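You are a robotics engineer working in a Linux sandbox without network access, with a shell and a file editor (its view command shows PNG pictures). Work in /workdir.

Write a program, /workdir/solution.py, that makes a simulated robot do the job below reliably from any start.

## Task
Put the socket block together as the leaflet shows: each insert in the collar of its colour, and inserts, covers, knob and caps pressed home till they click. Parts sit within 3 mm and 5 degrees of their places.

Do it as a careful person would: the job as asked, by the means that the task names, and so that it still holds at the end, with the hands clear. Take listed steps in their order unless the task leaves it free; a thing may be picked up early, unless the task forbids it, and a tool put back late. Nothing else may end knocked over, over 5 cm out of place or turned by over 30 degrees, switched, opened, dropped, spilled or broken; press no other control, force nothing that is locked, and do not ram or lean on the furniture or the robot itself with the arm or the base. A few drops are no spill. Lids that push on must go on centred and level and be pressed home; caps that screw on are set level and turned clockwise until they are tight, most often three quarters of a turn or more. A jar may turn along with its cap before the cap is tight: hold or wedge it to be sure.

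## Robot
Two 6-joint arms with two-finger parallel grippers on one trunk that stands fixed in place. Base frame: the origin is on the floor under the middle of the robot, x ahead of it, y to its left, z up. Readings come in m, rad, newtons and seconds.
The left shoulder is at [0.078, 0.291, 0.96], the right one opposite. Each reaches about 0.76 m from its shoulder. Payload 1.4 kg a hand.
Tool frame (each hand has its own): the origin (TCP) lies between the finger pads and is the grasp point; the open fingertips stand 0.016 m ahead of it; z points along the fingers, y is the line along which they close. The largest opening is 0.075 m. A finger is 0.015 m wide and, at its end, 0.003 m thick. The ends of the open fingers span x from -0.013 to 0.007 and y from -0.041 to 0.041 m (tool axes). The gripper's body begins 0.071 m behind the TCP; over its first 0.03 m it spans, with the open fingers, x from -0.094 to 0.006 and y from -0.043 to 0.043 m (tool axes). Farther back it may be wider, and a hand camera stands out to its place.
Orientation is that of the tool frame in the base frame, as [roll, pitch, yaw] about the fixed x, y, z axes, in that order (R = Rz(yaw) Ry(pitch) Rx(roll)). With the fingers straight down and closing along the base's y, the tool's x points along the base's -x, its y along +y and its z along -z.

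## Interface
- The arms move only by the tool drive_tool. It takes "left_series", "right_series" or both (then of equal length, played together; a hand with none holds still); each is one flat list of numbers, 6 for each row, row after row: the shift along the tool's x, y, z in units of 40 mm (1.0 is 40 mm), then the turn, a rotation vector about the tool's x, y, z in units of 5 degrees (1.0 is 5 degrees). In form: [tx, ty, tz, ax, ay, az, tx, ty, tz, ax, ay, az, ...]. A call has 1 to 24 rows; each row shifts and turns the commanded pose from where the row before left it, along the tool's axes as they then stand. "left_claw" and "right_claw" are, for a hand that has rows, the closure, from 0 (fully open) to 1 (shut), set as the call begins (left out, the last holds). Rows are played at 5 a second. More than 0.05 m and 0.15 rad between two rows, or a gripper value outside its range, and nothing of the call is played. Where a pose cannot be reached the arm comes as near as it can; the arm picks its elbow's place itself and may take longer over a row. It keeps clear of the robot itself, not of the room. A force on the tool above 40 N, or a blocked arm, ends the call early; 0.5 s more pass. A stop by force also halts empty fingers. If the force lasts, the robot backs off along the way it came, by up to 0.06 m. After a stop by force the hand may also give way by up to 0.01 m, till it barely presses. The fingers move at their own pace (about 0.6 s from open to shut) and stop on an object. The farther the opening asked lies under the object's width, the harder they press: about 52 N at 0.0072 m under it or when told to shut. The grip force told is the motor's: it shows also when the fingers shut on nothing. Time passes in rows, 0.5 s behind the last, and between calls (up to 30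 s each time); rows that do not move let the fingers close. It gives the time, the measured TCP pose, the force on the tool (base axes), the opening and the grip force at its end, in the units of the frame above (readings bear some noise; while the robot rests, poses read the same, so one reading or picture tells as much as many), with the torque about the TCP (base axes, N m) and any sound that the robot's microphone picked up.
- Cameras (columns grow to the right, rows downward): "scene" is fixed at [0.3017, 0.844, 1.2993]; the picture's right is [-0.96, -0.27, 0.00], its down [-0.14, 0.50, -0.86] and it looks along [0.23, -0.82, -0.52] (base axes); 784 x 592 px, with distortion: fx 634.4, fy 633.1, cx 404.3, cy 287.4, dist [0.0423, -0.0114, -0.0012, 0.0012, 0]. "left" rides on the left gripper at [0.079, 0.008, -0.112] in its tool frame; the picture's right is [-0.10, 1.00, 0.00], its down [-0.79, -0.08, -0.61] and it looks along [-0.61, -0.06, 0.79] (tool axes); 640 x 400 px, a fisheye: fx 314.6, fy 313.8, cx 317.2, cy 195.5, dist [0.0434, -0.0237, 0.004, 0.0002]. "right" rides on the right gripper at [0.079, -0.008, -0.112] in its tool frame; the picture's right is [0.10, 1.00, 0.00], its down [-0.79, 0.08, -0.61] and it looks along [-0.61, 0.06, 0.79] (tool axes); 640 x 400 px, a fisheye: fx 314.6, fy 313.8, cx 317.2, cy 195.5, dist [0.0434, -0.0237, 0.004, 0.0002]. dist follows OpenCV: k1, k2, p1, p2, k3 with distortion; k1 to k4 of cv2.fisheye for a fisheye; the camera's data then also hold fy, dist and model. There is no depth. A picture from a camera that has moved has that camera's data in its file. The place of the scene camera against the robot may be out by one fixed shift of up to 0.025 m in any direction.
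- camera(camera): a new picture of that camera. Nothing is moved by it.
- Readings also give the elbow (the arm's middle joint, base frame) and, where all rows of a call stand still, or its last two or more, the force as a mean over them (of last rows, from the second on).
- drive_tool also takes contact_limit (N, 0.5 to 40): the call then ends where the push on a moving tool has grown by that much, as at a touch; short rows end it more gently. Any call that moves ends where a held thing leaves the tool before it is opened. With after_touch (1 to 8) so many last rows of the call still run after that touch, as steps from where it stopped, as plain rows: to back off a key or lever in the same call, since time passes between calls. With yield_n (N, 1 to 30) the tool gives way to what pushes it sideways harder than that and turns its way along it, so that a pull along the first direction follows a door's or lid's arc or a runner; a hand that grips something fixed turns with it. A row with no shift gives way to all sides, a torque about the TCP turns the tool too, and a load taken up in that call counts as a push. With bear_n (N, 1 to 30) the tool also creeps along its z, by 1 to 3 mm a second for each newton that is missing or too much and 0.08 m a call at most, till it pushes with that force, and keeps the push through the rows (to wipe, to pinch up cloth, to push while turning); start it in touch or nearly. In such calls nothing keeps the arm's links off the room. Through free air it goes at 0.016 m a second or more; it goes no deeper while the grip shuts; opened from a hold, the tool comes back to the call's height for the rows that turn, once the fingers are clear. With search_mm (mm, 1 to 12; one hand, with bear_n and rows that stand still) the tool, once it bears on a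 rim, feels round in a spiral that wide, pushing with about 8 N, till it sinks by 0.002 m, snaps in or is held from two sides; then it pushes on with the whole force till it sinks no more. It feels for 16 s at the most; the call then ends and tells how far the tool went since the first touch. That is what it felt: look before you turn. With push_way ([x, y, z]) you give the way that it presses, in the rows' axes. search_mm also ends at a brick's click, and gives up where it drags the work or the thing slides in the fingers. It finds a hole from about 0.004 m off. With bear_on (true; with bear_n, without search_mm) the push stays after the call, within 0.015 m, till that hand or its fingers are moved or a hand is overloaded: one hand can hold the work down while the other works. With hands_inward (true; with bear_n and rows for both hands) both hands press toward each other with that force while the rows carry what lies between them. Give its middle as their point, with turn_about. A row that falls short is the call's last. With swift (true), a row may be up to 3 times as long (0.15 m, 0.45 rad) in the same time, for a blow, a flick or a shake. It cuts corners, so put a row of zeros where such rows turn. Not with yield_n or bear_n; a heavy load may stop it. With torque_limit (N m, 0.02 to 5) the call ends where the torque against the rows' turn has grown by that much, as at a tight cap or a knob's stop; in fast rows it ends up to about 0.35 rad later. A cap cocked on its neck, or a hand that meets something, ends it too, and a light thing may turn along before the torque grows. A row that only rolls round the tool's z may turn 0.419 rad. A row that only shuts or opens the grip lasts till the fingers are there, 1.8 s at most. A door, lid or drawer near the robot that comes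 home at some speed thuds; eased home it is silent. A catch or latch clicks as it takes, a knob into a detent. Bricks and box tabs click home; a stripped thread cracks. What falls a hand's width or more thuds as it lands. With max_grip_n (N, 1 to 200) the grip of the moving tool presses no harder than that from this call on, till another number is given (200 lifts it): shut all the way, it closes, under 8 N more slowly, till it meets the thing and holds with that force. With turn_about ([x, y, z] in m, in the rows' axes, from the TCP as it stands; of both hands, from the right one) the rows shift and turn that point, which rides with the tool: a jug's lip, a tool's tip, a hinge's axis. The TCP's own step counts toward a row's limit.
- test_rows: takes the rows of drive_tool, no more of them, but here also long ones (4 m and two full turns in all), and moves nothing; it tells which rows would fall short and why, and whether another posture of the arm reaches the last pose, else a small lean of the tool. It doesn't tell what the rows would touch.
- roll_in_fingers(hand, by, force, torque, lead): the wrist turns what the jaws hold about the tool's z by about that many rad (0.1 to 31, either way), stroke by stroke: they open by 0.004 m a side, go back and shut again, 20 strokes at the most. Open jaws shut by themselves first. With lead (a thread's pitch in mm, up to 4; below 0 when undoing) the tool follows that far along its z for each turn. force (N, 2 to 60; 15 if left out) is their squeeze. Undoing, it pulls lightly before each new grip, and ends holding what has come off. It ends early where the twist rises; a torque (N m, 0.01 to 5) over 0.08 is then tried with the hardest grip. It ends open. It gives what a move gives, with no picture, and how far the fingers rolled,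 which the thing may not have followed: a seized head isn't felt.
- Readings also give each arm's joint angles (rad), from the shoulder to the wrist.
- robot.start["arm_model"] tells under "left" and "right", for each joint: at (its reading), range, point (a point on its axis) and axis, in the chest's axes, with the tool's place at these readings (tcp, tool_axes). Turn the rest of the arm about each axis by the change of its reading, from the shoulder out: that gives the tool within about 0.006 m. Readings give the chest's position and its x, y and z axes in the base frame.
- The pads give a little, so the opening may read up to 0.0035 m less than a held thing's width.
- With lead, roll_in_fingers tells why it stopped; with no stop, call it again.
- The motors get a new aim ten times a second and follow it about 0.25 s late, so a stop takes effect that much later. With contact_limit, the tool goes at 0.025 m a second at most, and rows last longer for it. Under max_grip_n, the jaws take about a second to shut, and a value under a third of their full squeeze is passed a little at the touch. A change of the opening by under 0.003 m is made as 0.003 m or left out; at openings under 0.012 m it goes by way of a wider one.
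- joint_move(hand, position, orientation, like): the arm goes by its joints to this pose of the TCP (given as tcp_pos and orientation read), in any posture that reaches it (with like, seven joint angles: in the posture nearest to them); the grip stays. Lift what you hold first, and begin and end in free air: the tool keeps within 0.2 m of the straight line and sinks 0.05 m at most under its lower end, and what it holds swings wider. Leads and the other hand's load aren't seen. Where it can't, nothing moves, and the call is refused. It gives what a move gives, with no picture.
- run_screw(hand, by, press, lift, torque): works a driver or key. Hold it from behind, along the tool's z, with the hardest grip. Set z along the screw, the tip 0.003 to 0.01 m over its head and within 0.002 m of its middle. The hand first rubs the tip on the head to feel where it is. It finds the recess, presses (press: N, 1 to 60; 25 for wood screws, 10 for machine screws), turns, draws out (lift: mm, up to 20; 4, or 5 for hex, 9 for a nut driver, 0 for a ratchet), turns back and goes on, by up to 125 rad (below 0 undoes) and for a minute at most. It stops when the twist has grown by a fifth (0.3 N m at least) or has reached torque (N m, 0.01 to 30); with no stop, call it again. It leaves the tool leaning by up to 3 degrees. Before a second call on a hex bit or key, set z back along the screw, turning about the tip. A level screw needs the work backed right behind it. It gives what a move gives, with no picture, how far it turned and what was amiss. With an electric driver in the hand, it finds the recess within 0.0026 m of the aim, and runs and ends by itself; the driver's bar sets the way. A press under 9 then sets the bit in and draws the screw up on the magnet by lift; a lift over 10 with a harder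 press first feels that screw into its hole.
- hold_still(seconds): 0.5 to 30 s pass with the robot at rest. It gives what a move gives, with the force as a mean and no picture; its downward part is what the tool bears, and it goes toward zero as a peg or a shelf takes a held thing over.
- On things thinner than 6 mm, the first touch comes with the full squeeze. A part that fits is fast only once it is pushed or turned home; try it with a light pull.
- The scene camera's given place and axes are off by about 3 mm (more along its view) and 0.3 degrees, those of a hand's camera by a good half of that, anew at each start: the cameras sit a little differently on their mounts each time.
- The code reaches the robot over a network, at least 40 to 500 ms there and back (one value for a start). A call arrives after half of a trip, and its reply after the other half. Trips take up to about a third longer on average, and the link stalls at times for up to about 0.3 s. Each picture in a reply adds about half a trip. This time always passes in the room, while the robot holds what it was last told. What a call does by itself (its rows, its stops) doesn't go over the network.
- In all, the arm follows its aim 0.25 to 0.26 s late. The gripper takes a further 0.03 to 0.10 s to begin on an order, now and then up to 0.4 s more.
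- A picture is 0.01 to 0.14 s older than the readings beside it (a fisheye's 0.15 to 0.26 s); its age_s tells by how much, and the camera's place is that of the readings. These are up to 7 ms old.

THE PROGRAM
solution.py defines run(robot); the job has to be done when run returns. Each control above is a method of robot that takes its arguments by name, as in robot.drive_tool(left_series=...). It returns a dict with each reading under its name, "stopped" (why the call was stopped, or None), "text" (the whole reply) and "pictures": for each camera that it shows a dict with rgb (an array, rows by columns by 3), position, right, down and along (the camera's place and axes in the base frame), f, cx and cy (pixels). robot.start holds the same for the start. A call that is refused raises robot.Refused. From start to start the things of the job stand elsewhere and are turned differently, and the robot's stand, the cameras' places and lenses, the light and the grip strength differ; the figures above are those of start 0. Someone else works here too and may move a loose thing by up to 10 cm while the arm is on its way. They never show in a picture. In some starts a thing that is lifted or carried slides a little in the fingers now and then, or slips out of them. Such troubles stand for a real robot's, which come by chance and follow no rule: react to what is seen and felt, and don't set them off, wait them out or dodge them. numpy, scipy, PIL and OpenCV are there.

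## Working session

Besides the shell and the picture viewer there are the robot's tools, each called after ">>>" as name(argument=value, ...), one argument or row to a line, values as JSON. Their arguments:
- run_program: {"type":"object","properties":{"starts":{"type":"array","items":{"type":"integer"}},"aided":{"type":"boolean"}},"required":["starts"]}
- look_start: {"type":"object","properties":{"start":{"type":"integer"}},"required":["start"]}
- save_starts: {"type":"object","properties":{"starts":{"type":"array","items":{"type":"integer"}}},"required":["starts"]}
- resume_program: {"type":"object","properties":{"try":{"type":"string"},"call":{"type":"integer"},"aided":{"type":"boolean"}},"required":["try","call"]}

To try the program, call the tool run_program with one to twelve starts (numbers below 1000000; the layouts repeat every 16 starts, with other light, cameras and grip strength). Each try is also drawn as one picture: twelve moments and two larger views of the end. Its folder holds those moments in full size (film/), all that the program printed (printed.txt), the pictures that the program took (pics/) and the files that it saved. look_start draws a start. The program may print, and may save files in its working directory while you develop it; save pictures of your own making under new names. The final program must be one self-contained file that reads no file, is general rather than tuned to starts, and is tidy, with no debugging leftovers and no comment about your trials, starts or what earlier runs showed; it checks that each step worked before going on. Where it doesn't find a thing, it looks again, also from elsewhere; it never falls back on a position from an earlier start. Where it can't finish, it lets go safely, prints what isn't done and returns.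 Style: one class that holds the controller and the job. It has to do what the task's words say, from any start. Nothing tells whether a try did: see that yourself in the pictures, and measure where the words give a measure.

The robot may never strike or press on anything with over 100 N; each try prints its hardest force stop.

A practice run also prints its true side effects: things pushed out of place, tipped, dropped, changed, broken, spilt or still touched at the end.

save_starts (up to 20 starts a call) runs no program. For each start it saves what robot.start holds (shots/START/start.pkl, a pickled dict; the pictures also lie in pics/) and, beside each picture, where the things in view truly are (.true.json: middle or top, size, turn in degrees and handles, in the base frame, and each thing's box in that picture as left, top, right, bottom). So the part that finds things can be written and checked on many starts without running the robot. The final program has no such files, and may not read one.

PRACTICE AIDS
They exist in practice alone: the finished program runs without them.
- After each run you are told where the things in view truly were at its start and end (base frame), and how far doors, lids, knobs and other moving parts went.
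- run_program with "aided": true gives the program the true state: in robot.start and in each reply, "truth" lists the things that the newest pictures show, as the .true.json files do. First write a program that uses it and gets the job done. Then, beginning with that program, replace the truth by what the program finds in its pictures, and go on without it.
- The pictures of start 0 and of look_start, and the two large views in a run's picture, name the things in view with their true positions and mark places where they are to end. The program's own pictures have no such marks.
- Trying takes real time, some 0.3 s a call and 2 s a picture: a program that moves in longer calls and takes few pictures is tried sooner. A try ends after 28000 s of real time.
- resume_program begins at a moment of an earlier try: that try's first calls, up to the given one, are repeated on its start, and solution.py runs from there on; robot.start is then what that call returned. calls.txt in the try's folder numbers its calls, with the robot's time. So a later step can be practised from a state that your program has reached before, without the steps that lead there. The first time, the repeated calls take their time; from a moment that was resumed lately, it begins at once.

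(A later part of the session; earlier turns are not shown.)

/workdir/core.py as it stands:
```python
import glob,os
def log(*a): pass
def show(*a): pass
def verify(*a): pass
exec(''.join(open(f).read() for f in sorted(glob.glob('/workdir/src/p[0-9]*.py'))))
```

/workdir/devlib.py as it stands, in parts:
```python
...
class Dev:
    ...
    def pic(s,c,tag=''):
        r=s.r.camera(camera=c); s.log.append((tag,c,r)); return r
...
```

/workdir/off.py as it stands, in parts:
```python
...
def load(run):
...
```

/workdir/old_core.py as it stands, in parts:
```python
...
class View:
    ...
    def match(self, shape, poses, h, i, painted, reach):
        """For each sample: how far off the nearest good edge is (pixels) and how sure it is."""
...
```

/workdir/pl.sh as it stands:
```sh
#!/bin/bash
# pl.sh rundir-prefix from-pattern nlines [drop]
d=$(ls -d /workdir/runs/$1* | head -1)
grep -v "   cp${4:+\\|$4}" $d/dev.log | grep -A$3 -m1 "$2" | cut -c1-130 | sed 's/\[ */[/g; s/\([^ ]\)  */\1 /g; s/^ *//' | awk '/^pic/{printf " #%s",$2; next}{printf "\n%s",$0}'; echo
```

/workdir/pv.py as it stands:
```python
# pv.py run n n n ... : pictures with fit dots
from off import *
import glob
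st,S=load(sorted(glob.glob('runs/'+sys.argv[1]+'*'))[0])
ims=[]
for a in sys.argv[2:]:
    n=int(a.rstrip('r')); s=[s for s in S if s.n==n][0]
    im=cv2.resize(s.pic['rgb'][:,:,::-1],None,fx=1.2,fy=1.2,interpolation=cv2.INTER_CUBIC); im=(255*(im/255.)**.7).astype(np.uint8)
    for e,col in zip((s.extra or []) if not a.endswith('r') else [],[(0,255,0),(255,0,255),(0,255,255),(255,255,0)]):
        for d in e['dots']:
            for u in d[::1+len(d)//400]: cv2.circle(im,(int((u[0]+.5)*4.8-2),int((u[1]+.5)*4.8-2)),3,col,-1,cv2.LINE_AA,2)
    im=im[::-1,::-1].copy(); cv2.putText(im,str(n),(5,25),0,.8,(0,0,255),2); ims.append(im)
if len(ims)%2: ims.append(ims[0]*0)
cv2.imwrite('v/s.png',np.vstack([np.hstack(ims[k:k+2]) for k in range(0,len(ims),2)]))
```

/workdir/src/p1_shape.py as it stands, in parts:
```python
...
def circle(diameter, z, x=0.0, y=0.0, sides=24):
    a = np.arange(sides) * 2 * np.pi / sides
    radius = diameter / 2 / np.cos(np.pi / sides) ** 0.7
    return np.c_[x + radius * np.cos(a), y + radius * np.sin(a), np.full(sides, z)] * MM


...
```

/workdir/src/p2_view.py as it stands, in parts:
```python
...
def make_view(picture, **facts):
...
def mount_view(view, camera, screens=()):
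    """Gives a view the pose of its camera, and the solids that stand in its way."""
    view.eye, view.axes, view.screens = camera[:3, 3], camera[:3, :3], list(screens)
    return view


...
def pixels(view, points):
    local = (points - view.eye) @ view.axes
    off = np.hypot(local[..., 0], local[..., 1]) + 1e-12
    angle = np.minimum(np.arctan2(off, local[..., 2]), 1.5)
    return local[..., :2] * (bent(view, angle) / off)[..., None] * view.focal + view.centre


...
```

View /workdir/v/s.png

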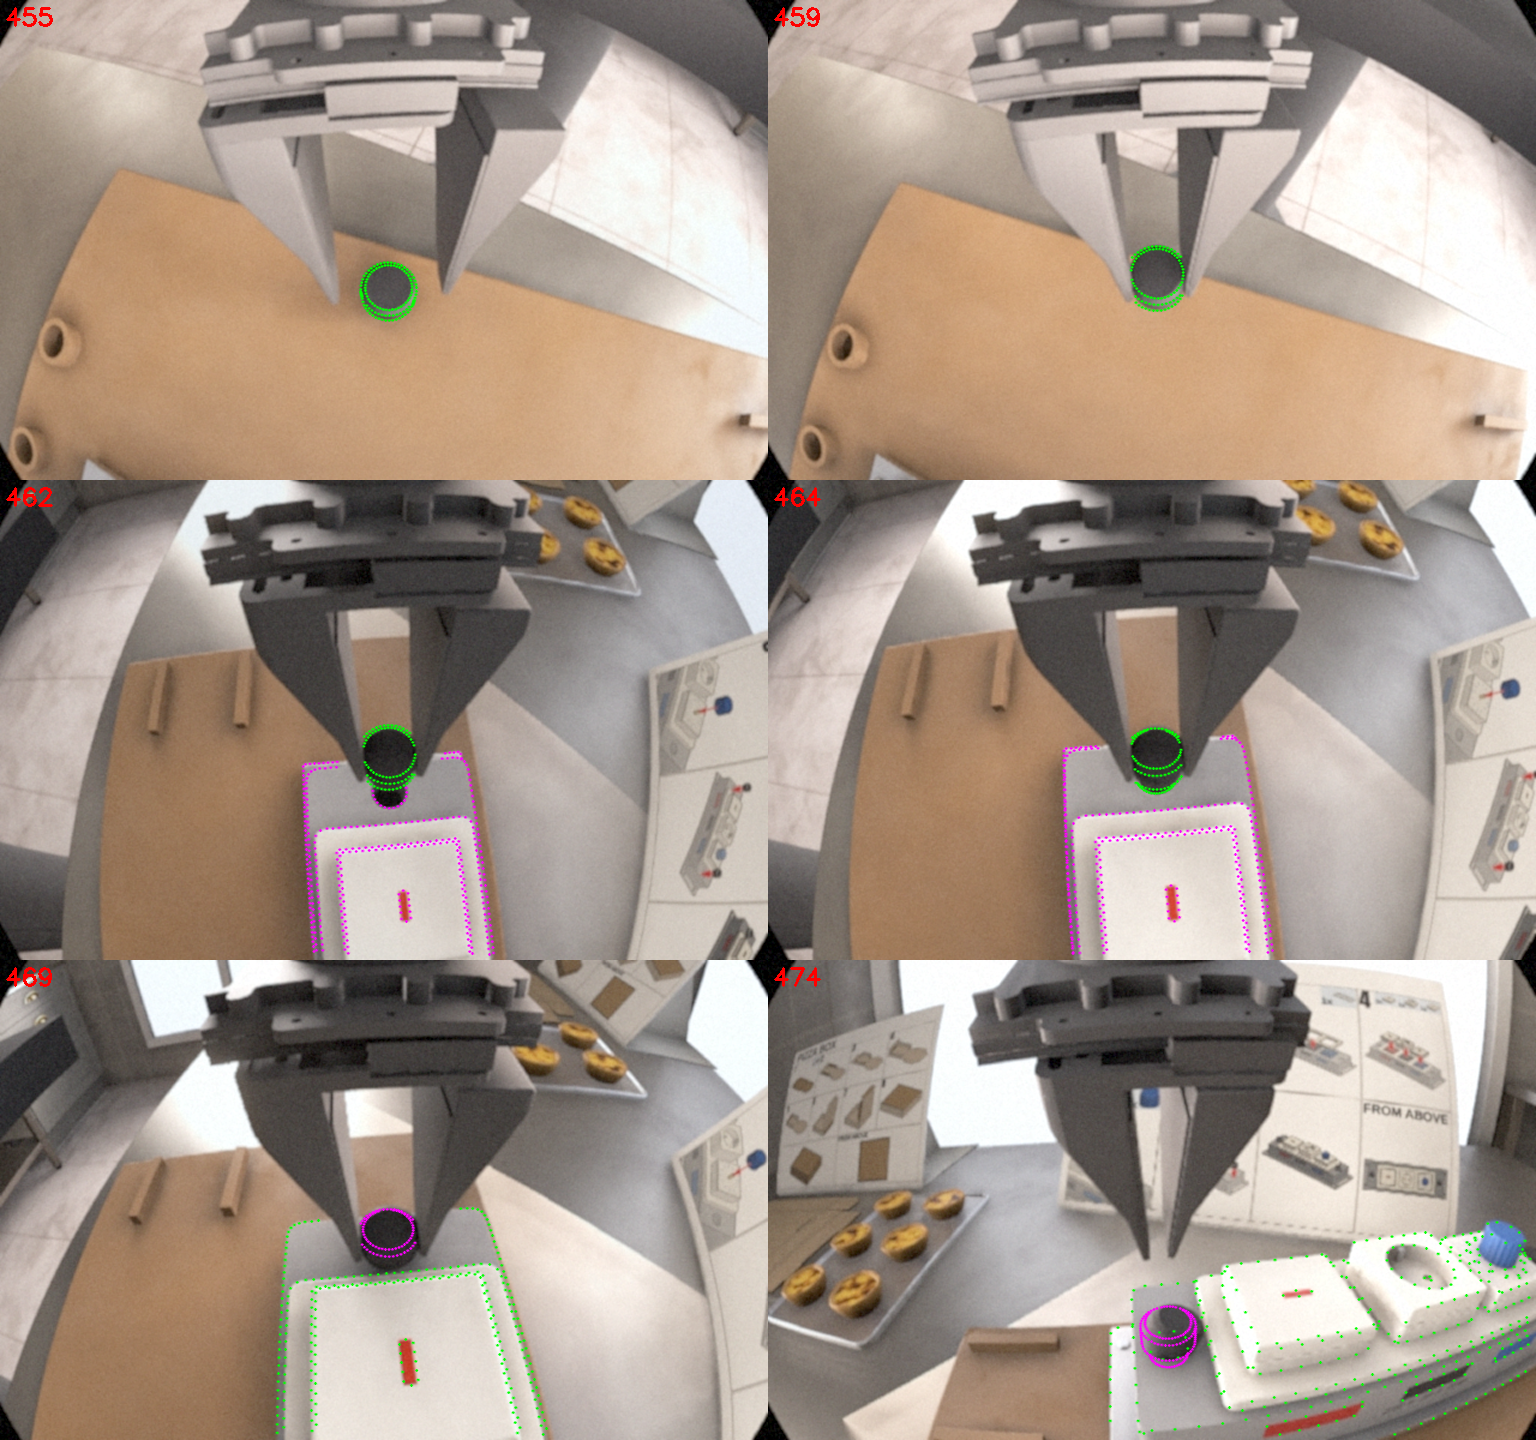

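```bash
cd /workdir && cat > held.py <<'E'
import glob,re,sys,numpy as np
def vec(s): return np.array([float(x) for x in s.split()])
for f in sorted(sum((glob.glob(f'runs/{r}*/dev.log') for r in sys.argv[1:]),[])):
    part=None; lastT=None; L=open(f).read().split('\n'); first=False
    for i,l in enumerate(L):
        if l.startswith('PART'): part=l[5:]
        if 'closed' in l: first=True
        m=re.match(r'\s+see held ([\d.]+) \[(.*?)\] \[(.*?)\]',l)
        t=re.match(r'\s+truth \[(.*?)\] tilt (\d+) (\d+)',l)
        if m:
            d,r=vec(m[2]),vec(m[3]); t2=re.match(r'\s+truth \[(.*?)\] tilt (\d+) (\d+)',L[i+2])
            if np.linalg.norm(d)>2.5 or abs(r[1])>3 or (t2 and lastT and (np.linalg.norm(vec(t2[1])-vec(lastT[1]))>7 or abs(int(t2[2])-int(t2[3]))>6)):
                print(f[5:-8],part,L[i+1].strip(),'first' if first else '','WIDE' if 'wide' in L[i-1] else '',m[1],d,r[1],'| before',lastT and (lastT[1],lastT[2],lastT[3]),'after',t2 and (t2[1],t2[2],t2[3]))
            first=False
        if t: lastT=t
E
python3 held.py 032 033 | sed 's/  */ /g' | cut -c1-190
```

```text
032_start1 socket insert 28 pic 50 0.62 [ 0.3 -0.2 0. ] 0.1 | before (' 0.2 -1.2 -2.9', '89', '90') after ('4.6 0.0 3.8', '0', '1')
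032_start1 frame 148 pic 159 first 0.69 [-2.6 0.1 -2.3] -0.3 | before (' 0.8 -4.9 0.9', '1', '0') after (' 1.4 -4.2 0.9', '1', '0')
032_start1 timer cover 299 pic 313 WIDE 0.56 [ 6.5 -0. 2.8] 14.1 | before (' 4.6 1.2 -0.2', '11', '10') after (' 1.5 -0.6 -7.0', '14', '1')
032_start1 timer cover 299 pic 329 first WIDE 0.69 [1.7 0. 4.6] 7.9 | before (' 5.6 -0.4 -1.4', '0', '0') after (' 8.6 -0.9 -5.3', '7', '0')
032_start1 timer cover 299 pic 331 0.71 [ 0.1 0.1 -0.4] 0.1 | before (' 8.6 -0.9 -5.3', '7', '0') after (' 9.1 -0.5 -1.2', '0', '8')
032_start1 timer cover 299 pic 333 0.72 [-0. 0. -0.] -0.0 | before (' 9.1 -0.5 -1.2', '0', '8') after (' 8.5 2.1 -1.7', '0', '7')
032_start1 timer cover 299 pic 341 0.74 [ 0.2 0. -0.1] -0.2 | before (' 8.5 2.1 -1.7', '0', '7') after (' 8.0 1.1 -2.5', '0', '7')
032_start1 timer cover 299 pic 344 0.71 [-0. 0. -0.1] 0.2 | before (' 8.0 1.1 -2.5', '0', '7') after (' 7.9 2.5 -2.2', '0', '8')
032_start1 timer cover 299 pic 352 0.74 [ 0.1 0. -0. ] -0.1 | before (' 7.9 2.5 -2.2', '0', '8') after (' 7.5 1.0 -2.8', '0', '8')
032_start1 knob 407 pic 421 WIDE 0.77 [ 2.2 -0. -4.8] -3.2 | before (' 6.1 1.4 -0.1', '4', '0') after ('-0.2 -1.0 3.7', '4', '4')
032_start11 socket insert 28 pic 40 first WIDE 0.51 [-3.3 0. -1.5] -11.8 | before ('-0.1 5.1 3.9', '1', '0') after ('0.5 4.2 5.0', '10', '1')
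032_start11 socket insert 28 pic 42 WIDE 0.49 [0. 0. 0.] 0.1 | before ('0.5 4.2 5.0', '10', '1') after ('1.2 1.9 0.7', '0', '11')
032_start11 socket insert 28 pic 57 first WIDE 0.53 [-0.5 0.1 -0.6] -9.5 | before ('-0.4 4.2 0.2', '1', '0') after ('0.5 3.7 1.0', '10', '1')
032_start11 socket insert 28 pic 59 WIDE 0.51 [ 0. 0.1 -0.1] 0.1 | before ('0.5 3.7 1.0', '10', '1') after ('0.8 3.6 0.4', '0', '9')
032_start11 timer cover 299 pic 311 WIDE 0.49 [-0.3 0. 0.5] 0.0 | before ('-1.5 4.6 1.4', '0', '0') after (' 4.5 -0.0 1.5', '7', '7')
032_start3 socket cover 250 pic 260 first 0.76 [-2.5 -0.1 -0.8] 0.5 | before (' 5.4 1.7 -0.3', '1', '0') after (' 5.0 0.4 -0.7', '1', '0')
032_start3 knob 370 pic 382 0.71 [-0.3 -0. -0.2] -0.7 | before (' 3.2 0.9 -5.0', '0', '2') after ('3.2 3.3 2.2', '4', '5')
033_start32 cap 362 pic 375 WIDE 0.45 [ 1. -0. -3.3] -4.8 | before (' 2.2 -0.5 1.2', '1', '0') after (' 0.6 -3.7 5.6', '6', '1')
033_start32 cap 420 pic 455 WIDE 0.47 [-0.2 -0. -0.1] 0.0 | before (' 1.1 -1.0 -4.4', '2', '2') after ('3.3 4.1 0.7', '0', '5')
033_start32 cap 420 pic 457 WIDE 0.55 [-2.2 0. 6.5] 26.4 | before ('3.3 4.1 0.7', '0', '5') after (' 4.2 0.6 -6.9', '27', '4')
033_start32 cap 420 pic 462 0.41 [ 0.1 -0. 0.1] 0.0 | before (' 4.2 0.6 -6.9', '27', '4') after (' 6.7 4.2 -7.0', '3', '25')
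033_start32 cap 420 pic 466 WIDE 0.61 [ 3. -0.1 -8. ] -27.9 | before (' 6.7 4.2 -7.0', '3', '25') after (' 2.8 -1.6 -4.5', '28', '26')
033_start34 socket insert 28 pic 38 first 0.61 [-2.5 0.1 -1.4] 0.1 | before (' 3.7 2.9 -0.7', '1', '0') after (' 3.5 2.0 -0.7', '0', '0')
033_start42 cap 447 pic 464 WIDE 0.55 [-1.4 -0. 4.8] 18.3 | before ('3.0 0.0 0.2', '1', '2') after (' 3.8 0.6 -5.3', '18', '2')
033_start42 cap 447 pic 469 0.4 [ 0.2 -0.1 0.1] -0.0 | before (' 3.8 0.6 -5.3', '18', '2') after (' 2.4 2.0 -4.1', '1', '20')
033_start42 cap 447 pic 571 WIDE 0.42 [ 4.2 0. 13.7] 11.6 | before (' 3.6 1.1 -2.6', '1', '1') after (' 4.2 -3.9 10.3', '11', '14')
033_start42 cap 447 pic 576 0.27 [-0. 0. -0.] -0.0 | before (' 4.2 -3.9 10.3', '11', '14') after (' 3.5 -2.2 -14.9', '2', '11')
033_start44 cap 369 pic 381 first 0.57 [-2.4 -0. -1.4] 0.3 | before (' 1.2 -2.3 0.9', '0', '0') after (' 0.9 -1.6 3.7', '0', '1')
033_start45 socket cover 170 pic 212 first 0.8 [1.2 0.1 2.2] 0.4 | before ('1.1 2.3 0.4', '1', '0') after (' 0.6 -0.6 1.2', '1', '0')
033_start45 switch cover 237 pic 250 0.79 [-0.1 -0. 0.2] -0.0 | before (' 6.6 -6.0 -4.6', '1', '0') after (' 3.3 -3.6 1.5', '2', '1')
033_start45 cap 367 pic 381 WIDE 0.49 [ 8.6 -0. -9.8] 10.9 | before (' 3.7 0.8 -0.9', '2', '2') after (' 3.4 6.6 10.9', '11', '1')
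033_start45 cap 367 pic 386 0.43 [-0.4 -0. -0.2] -0.2 | before (' 3.4 6.6 10.9', '11', '1') after ('3.9 5.5 9.2', '1', '10')
033_start45 cap 367 pic 390 WIDE 0.67 [-8.2 0.2 10.3] -11.6 | before ('3.9 5.5 9.2', '1', '10') after ('-0.3 0.6 -2.9', '12', '12')
033_start45 cap 430 pic 461 first WIDE 0.57 [-2.3 0. 5.5] 31.3 | before (' 4.0 -3.5 -3.5', '87', '90') after (' 5.8 -7.7 -6.3', '56', '90')
033_start45 cap 430 pic 463 0.58 [-0.2 0.1 -0.1] 0.0 | before (' 5.8 -7.7 -6.3', '56', '90') after (' 4.8 -2.3 -7.2', '2', '36')
033_start45 cap 430 pic 465 WIDE 0.37 [-0.1 0. -0.1] 0.0 | before (' 4.8 -2.3 -7.2', '2', '36') after (' 4.0 0.2 -7.3', '1', '35')
033_start45 cap 430 pic 470 0.43 [0.3 0. 0.2] -0.0 | before (' 4.0 0.2 -7.3', '1', '35') after (' 4.6 -2.4 -8.8', '1', '35')
033_start47 socket insert 28 pic 38 first WIDE 0.45 [-4.4 -0.1 -6.4] -24.3 | before ('-4.2 5.3 -4.0', '11', '0') after ('-4.0 4.5 2.6', '13', '0')
033_start47 socket insert 28 pic 40 WIDE 0.56 [-0.1 -0.1 1.8] 7.6 | before ('-4.0 4.5 2.6', '13', '0') after ('-3.0 5.7 0.3', '8', '14')
```

```bash
cd /workdir && for d in runs/032* runs/033*; do awk -v d=$d '/^PART/{p=$2" "$3} /wide held/{if ($6>1.3*$5+8) print d,p,$3,$4,$5,$6}' $d/dev.log; done; python3 pv.py 032_start1 311 313 325 329; cp v/s.png v/s1.png;  python3 pv.py 033_start47 34 38 ; cp v/s.png v/s2.png; python3 pv.py 032_start11 36 40; python3 -c "
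import cv2,numpy as np
cv2.imwrite('v/s.png',cv2.resize(np.vstack([cv2.imread(f'v/{n}.png') for n in ('s1','s2','s')]),None,fx=.85,fy=.85))"
```

```text
runs/032_start1 timer cover 0.33 0.56 9 34
runs/032_start1 timer cover 0.4 0.69 19 52
runs/032_start1 knob 407 0.4 0.77 5 27
runs/032_start11 socket insert 0.47 0.51 28 67
runs/032_start11 socket insert 0.53 0.53 45 74
runs/033_start32 cap 420 0.42 0.55 7 20
runs/033_start32 cap 420 0.35 0.61 4 19
runs/033_start34 cap 404 0.41 0.55 9 20
runs/033_start42 cap 447 0.35 0.55 3 17
runs/033_start42 cap 447 0.28 0.42 -1 10
runs/033_start45 cap 367 0.4 0.49 6 16
runs/033_start45 cap 367 0.31 0.67 1 28
runs/033_start45 cap 430 0.44 0.57 8 19
runs/033_start47 socket insert 0.29 0.45 -1 47
runs/033_start47 socket insert 0.42 0.56 38 60
```

View /workdir/v/s.png

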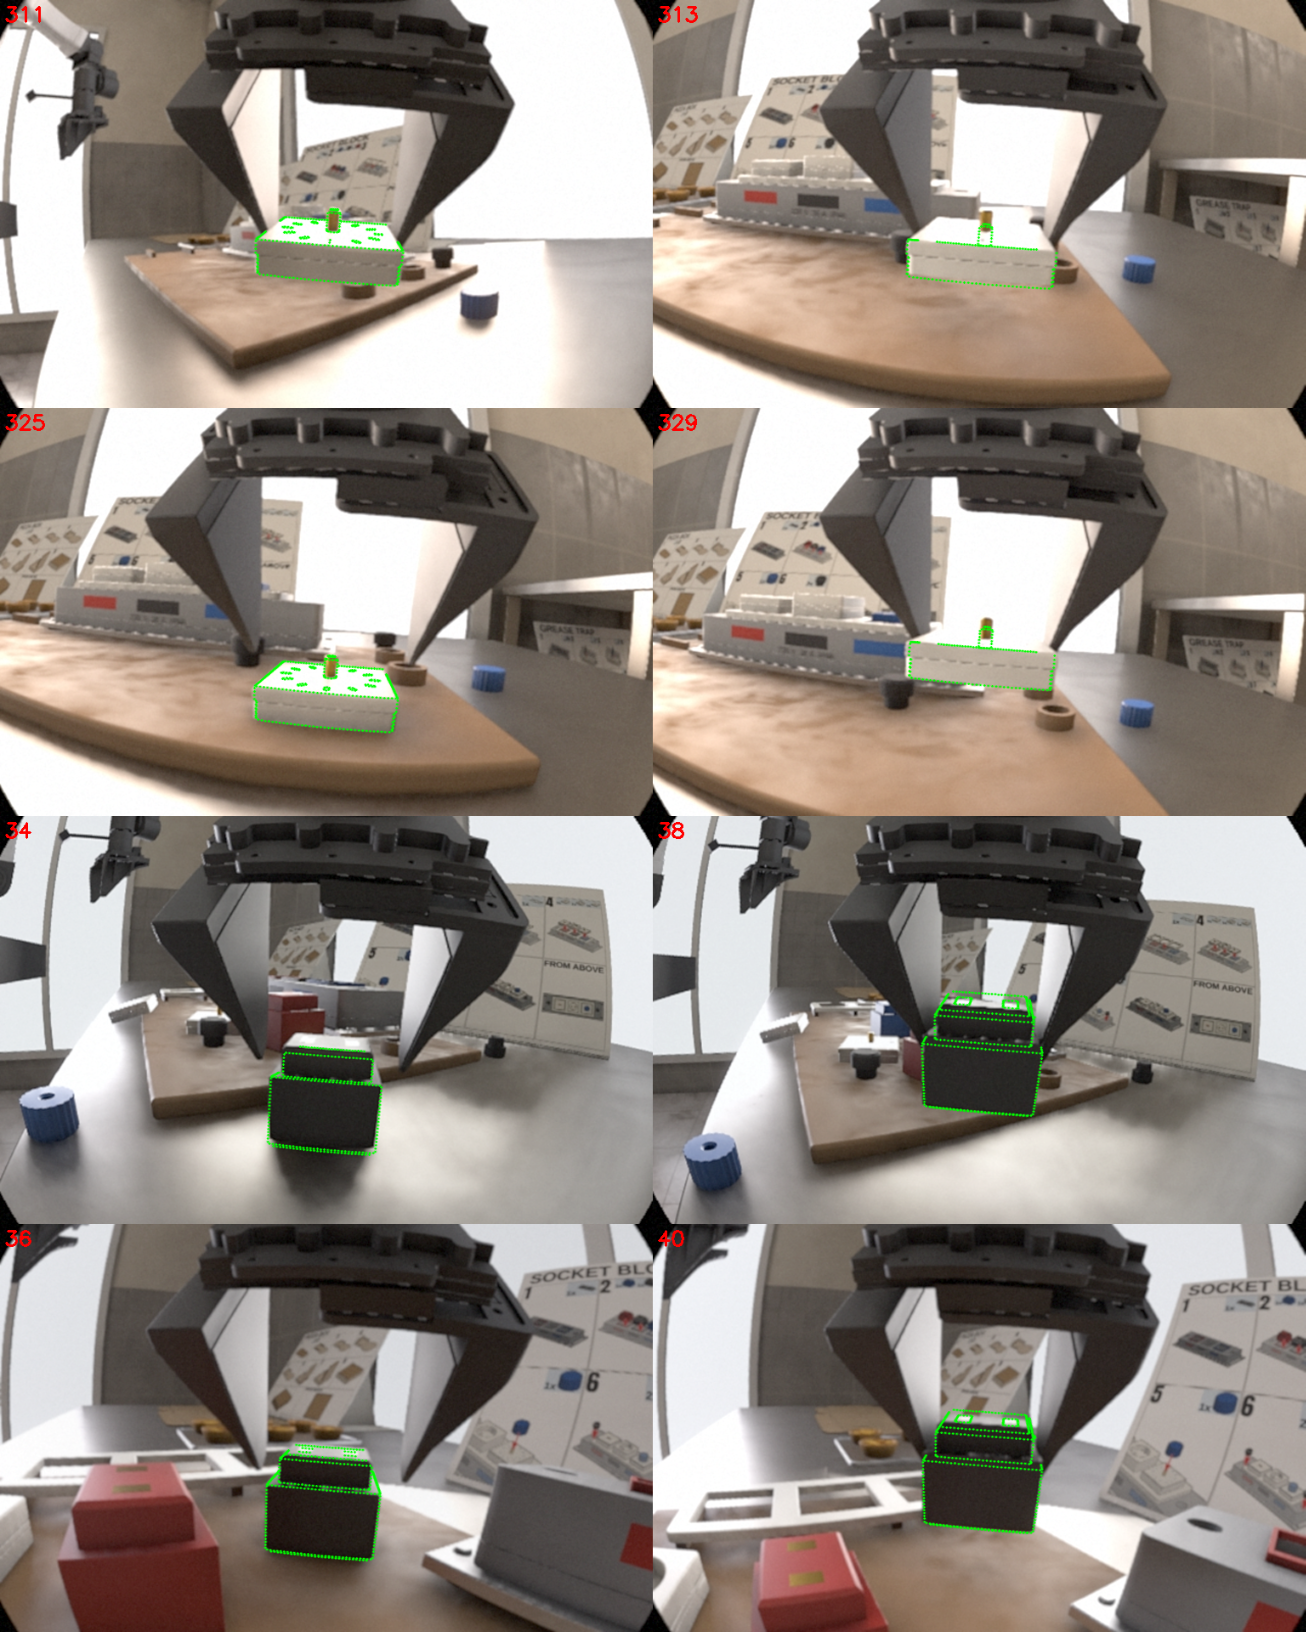

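```bash
cd /workdir && head -4 runs/033_start47/dev.log | cut -c1-400; ./pl.sh 033_start47 "PART socket cover" 70 'land' | cut -c1-150; ./pl.sh 033_start42 "PART socket insert" 32 'land' | cut -c1-150
```

```text
sightings ['l', 'l', 'l', 'l', 'l', 'l', 'r', 'r', 'r']
found [('socket insert', np.float64(0.47)), ('switch insert', np.float64(0.56)), ('timer insert', np.float64(0.71)), ('frame', np.float64(0.56)), ('socket cover', False), ('switch cover', np.float64(0.59)), ('timer cover', np.float64(0.53)), ('knob', np.float64(0.6)), ('cap', np.float64(0.46)), ('cap', np.float64(0.36))]
   cp 28 t 33.6 cpu 71
PART socket insert 28

PART socket cover 181
found [('socket cover', np.float64(0.52)), ('switch cover', np.float64(0.58)), ('timer cover', np.float64(0.55)), ('knob', np.floa #208
inspect 0.08 [8.8 3.1 9.8] tilt 99
truth [-290.8 -870.3 30.7] tilt 99 0 yaw 0
found [('socket cover', False), ('switch cover', np.float64(0.57)), ('timer cover', np.float64(0.53)), ('knob', np.float64(0.6)), 
found [('socket cover', False)] #236
inspect -0.01 [2.4 8.8 -21.1] tilt 172
truth [-297.3 -864.6 -0.1] tilt 172 0 yaw 21
found [('socket cover', False), ('switch cover', np.float64(0.61)), ('timer cover', np.float64(0.58)), ('knob', np.float64(0.61)),
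found [('socket cover', False)] #264
inspect 0.09 [7.3 16.1 -19.7] tilt 84
truth [-292.3 -857.3 1.3] tilt 84 0 yaw 41
found [('socket cover', np.float64(0.27))] #272
inspect 0.27 [12.1 -17.1 3.7] tilt 89
truth [111.0 -871.0 30.2] tilt 89 0 yaw -24
plan socket cover 0.94 1.12 2.01 0
arm right width 0.056 lean 34 fitting True
see part 0.31 [-0.8 -6.7 -7.2] 3.7
see part 0.37 [9.1 -15.8 5.6] 3.7 #274
TROUBLE it was not where it had been 274 #276
inspect 0.09 [-11.6 3.1 8.0] tilt 86
truth [99.4 -867.9 38.2] tilt 86 0 yaw -7
found [('socket cover', np.float64(0.44))] #282
inspect -0.05 [-7.8 22.7 3.9] tilt 63
truth [56.4 -588.0 14.9] tilt 63 0 yaw -66
found [('socket cover', False), ('switch cover', np.float64(0.58)), ('timer cover', np.float64(0.54)), ('knob', np.float64(0.63)),
found [('socket cover', False)] #310
inspect -0.05 [6.9 -3.7 7.3] tilt 95
truth [71.0 -614.4 18.2] tilt 95 0 yaw -77
found [('socket cover', False), ('switch cover', np.float64(0.57)), ('timer cover', np.float64(0.51)), ('knob', np.float64(0.63)),
found [('socket cover', False)] #338
inspect -0.13 [19.1 -5.6 8.8] tilt 85
truth [83.3 -616.3 19.7] tilt 85 0 yaw -38
found [('socket cover', False)]
found [('socket cover', np.float64(0.37))] #345
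inspect 0.16 [1.1 0.1 -1.2] tilt 146
truth [62.2 -236.2 58.9] tilt 146 0 yaw -76
found [('socket cover', False), ('switch cover', np.float64(0.59)), ('timer cover', np.float64(0.59)), ('knob', np.float64(0.59)),
found [('socket cover', False)] #373
inspect 0.21 [4.2 6.9 2.0] tilt 4
truth [65.3 -229.4 62.0] tilt 4 0 yaw 14
found [('socket cover', False), ('switch cover', np.float64(0.58)), ('timer cover', np.float64(0.55)), ('knob', np.float64(0.64)),
found [('socket cover', False)]
END ['socket cover', 'switch cover', 'timer cover', 'knob', 'cap', 'cap'] 399 881.2

PART socket insert 28 #30
inspect 0.3 [2.2 0.8 -0.3] tilt 1
truth [5.0 0.6 0.9] tilt 1 0 yaw 0
found [('socket insert', np.float64(0.4))] #36
inspect -0.03 [14.3 0.4 -1.8] tilt 89
truth [53.2 -59.7 -0.7] tilt 89 0 yaw 7
found [('socket insert', np.float64(0.33)), ('switch insert', np.float64(0.67)), ('timer insert', np.float64(0.67)), ('frame', np. #64
inspect 0.24 [-0.6 2.9 0.2] tilt 0
truth [2.1 3.6 1.3] tilt 0 0 yaw 2
found [('socket insert', np.float64(0.33)), ('switch insert', np.float64(0.68)), ('timer insert', np.float64(0.66)), ('frame', np. #93
inspect 0.49 [1.7 -4.1 -0.4] tilt 1
truth [4.3 -2.6 0.9] tilt 1 0 yaw 1
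plan socket insert 0.14 0.46 0.67 0
arm left width 0.046 lean 41 fitting True
see part 0.7 [-0.2 0.3 -0.2] 1.9 #95
truth [3.9 -2.0 0.9] tilt 0 0 yaw 0
see part 0.69 [0.1 0.3 0.5] 0.3 #97
truth [4.0 -1.8 1.3] tilt 0 0 yaw 0
closed 44.7 46.0
see held 0.61 [0.5 -0.0 -0.2] [-0.0 -0.3 0.0] #103
truth [3.3 -2.1 2.0] tilt 1 1 yaw 0
goal seat 0.21 [573.3 39.9 789.0]
see held 0.76 [-0.5 -0.2 0.9] [-0.1 -0.4 -0.0] #105
truth [6.2 0.1 2.8] tilt 0 0 yaw 0
see box 0.81 [3.5 -1.8 3.0] [-0.5 -0.3 0.2]
```

```bash
cd /workdir && cat > pz.py <<'E'
# pz.py run name n n ... : crops round the true place of a thing
from off import *
import glob
st,S=load(sorted(glob.glob('runs/'+sys.argv[1]+'*'))[0]); ims=[]
T=[t for s in S for t in s.truth if t['name']==sys.argv[2]][0]
for s in S:
    if s.n in map(int,sys.argv[3:]):
        v=mount_view(make_view(s.pic),s.cam); t=([t for t in s.truth if t['name']==sys.argv[2]] or [T])[0]; u=pixels(v,np.array(t['centre']))
        im=cv2.resize(s.pic['rgb'][:,:,::-1],None,fx=1.2,fy=1.2,interpolation=cv2.INTER_CUBIC); cv2.circle(im,tuple((u*1.2).astype(int).tolist()),45,(0,255,0),1)
        im=im[::-1,::-1].copy(); cv2.putText(im,str(s.n),(5,25),0,.8,(0,0,255),2); ims.append(im)
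if len(ims)%2: ims.append(ims[0]*0)
cv2.imwrite('v/s.png',np.vstack([np.hstack(ims[k:k+2]) for k in range(0,len(ims),2)]))
E
grep camera runs/033_start47/calls.txt | head -12 | cut -d' ' -f1 | tr '\n' ' '; python3 pz.py 033_start47 "socket cover" 5 7 9 11 13 15
```

```text
5 7 9 11 13 15 18 20 22 24 26 28 
```

View /workdir/v/s.png

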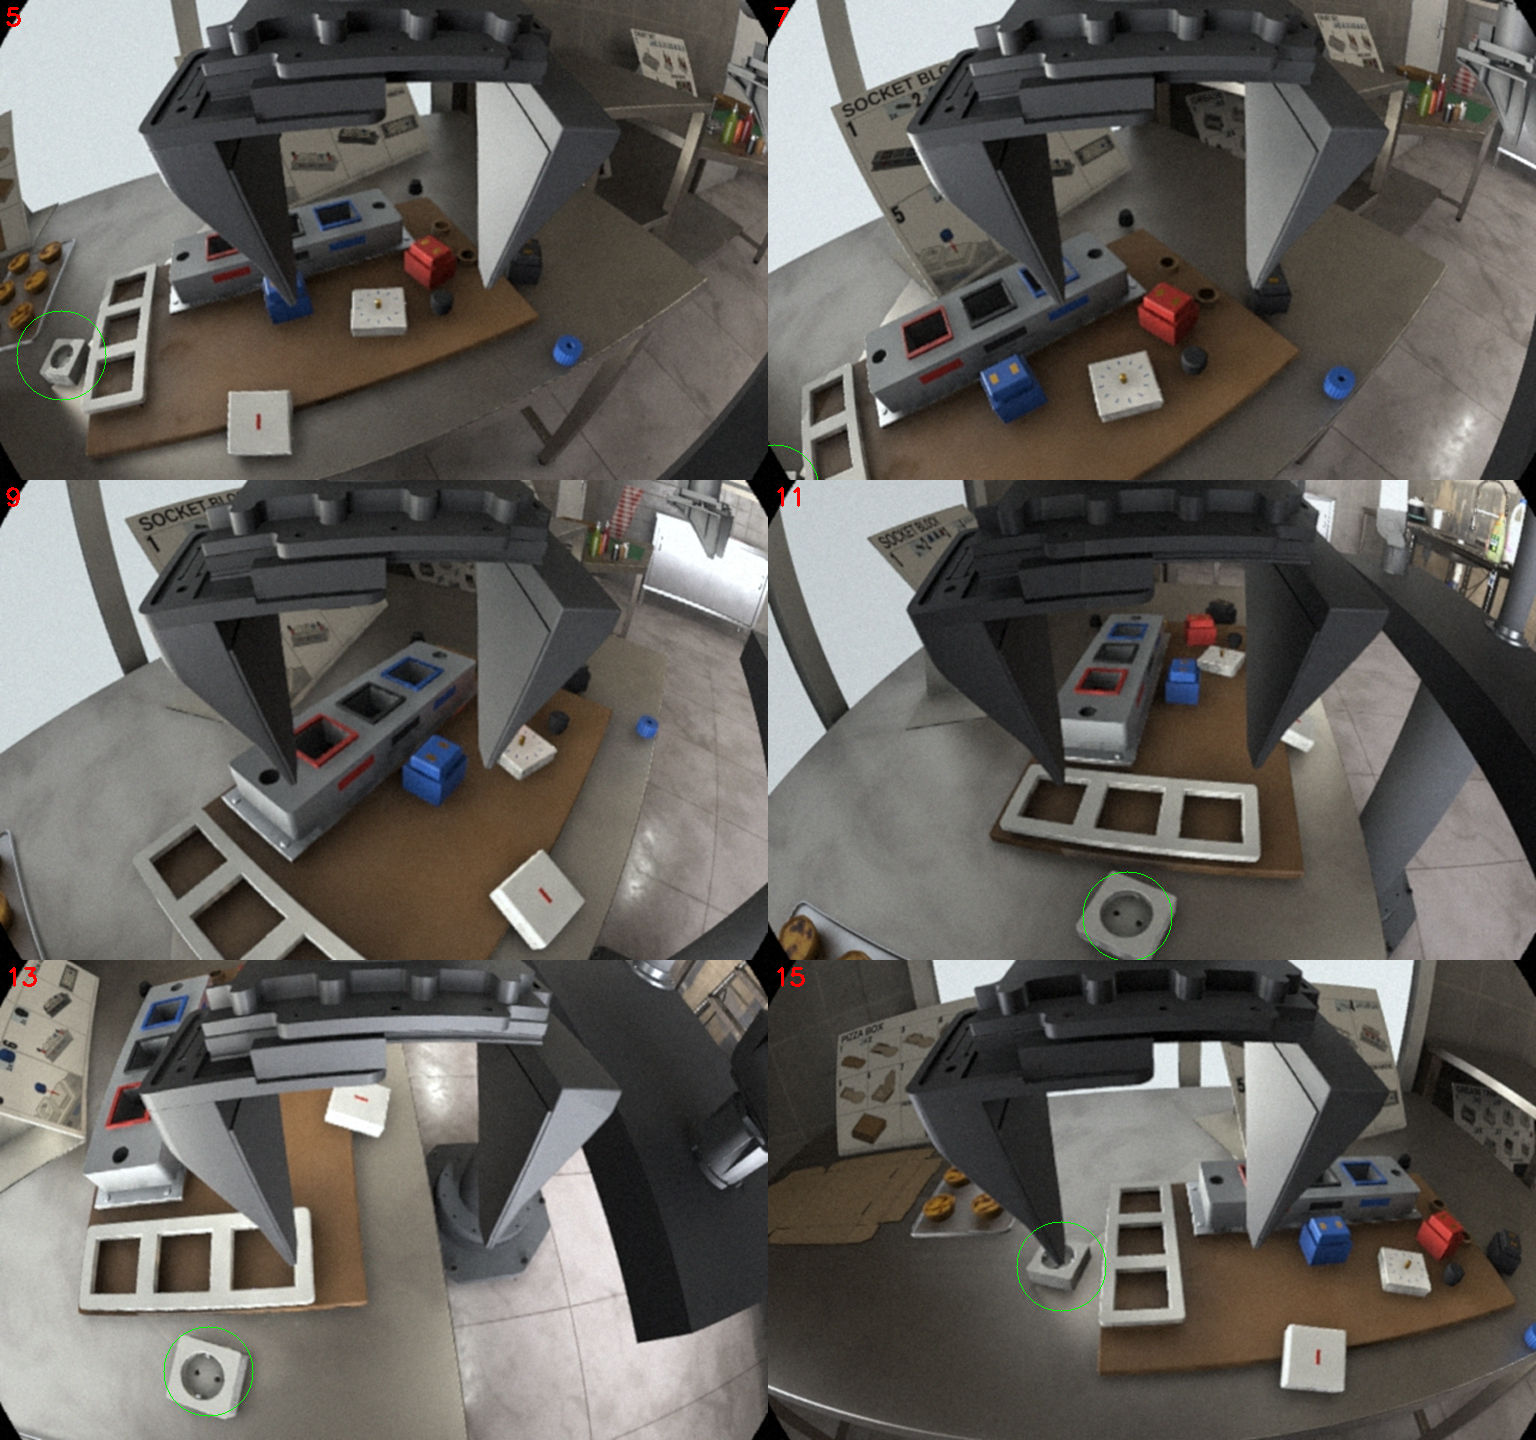

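```bash
cd /workdir && python3 pv.py 033_start42 30r 30 64 93
```

```text
(no output)
```

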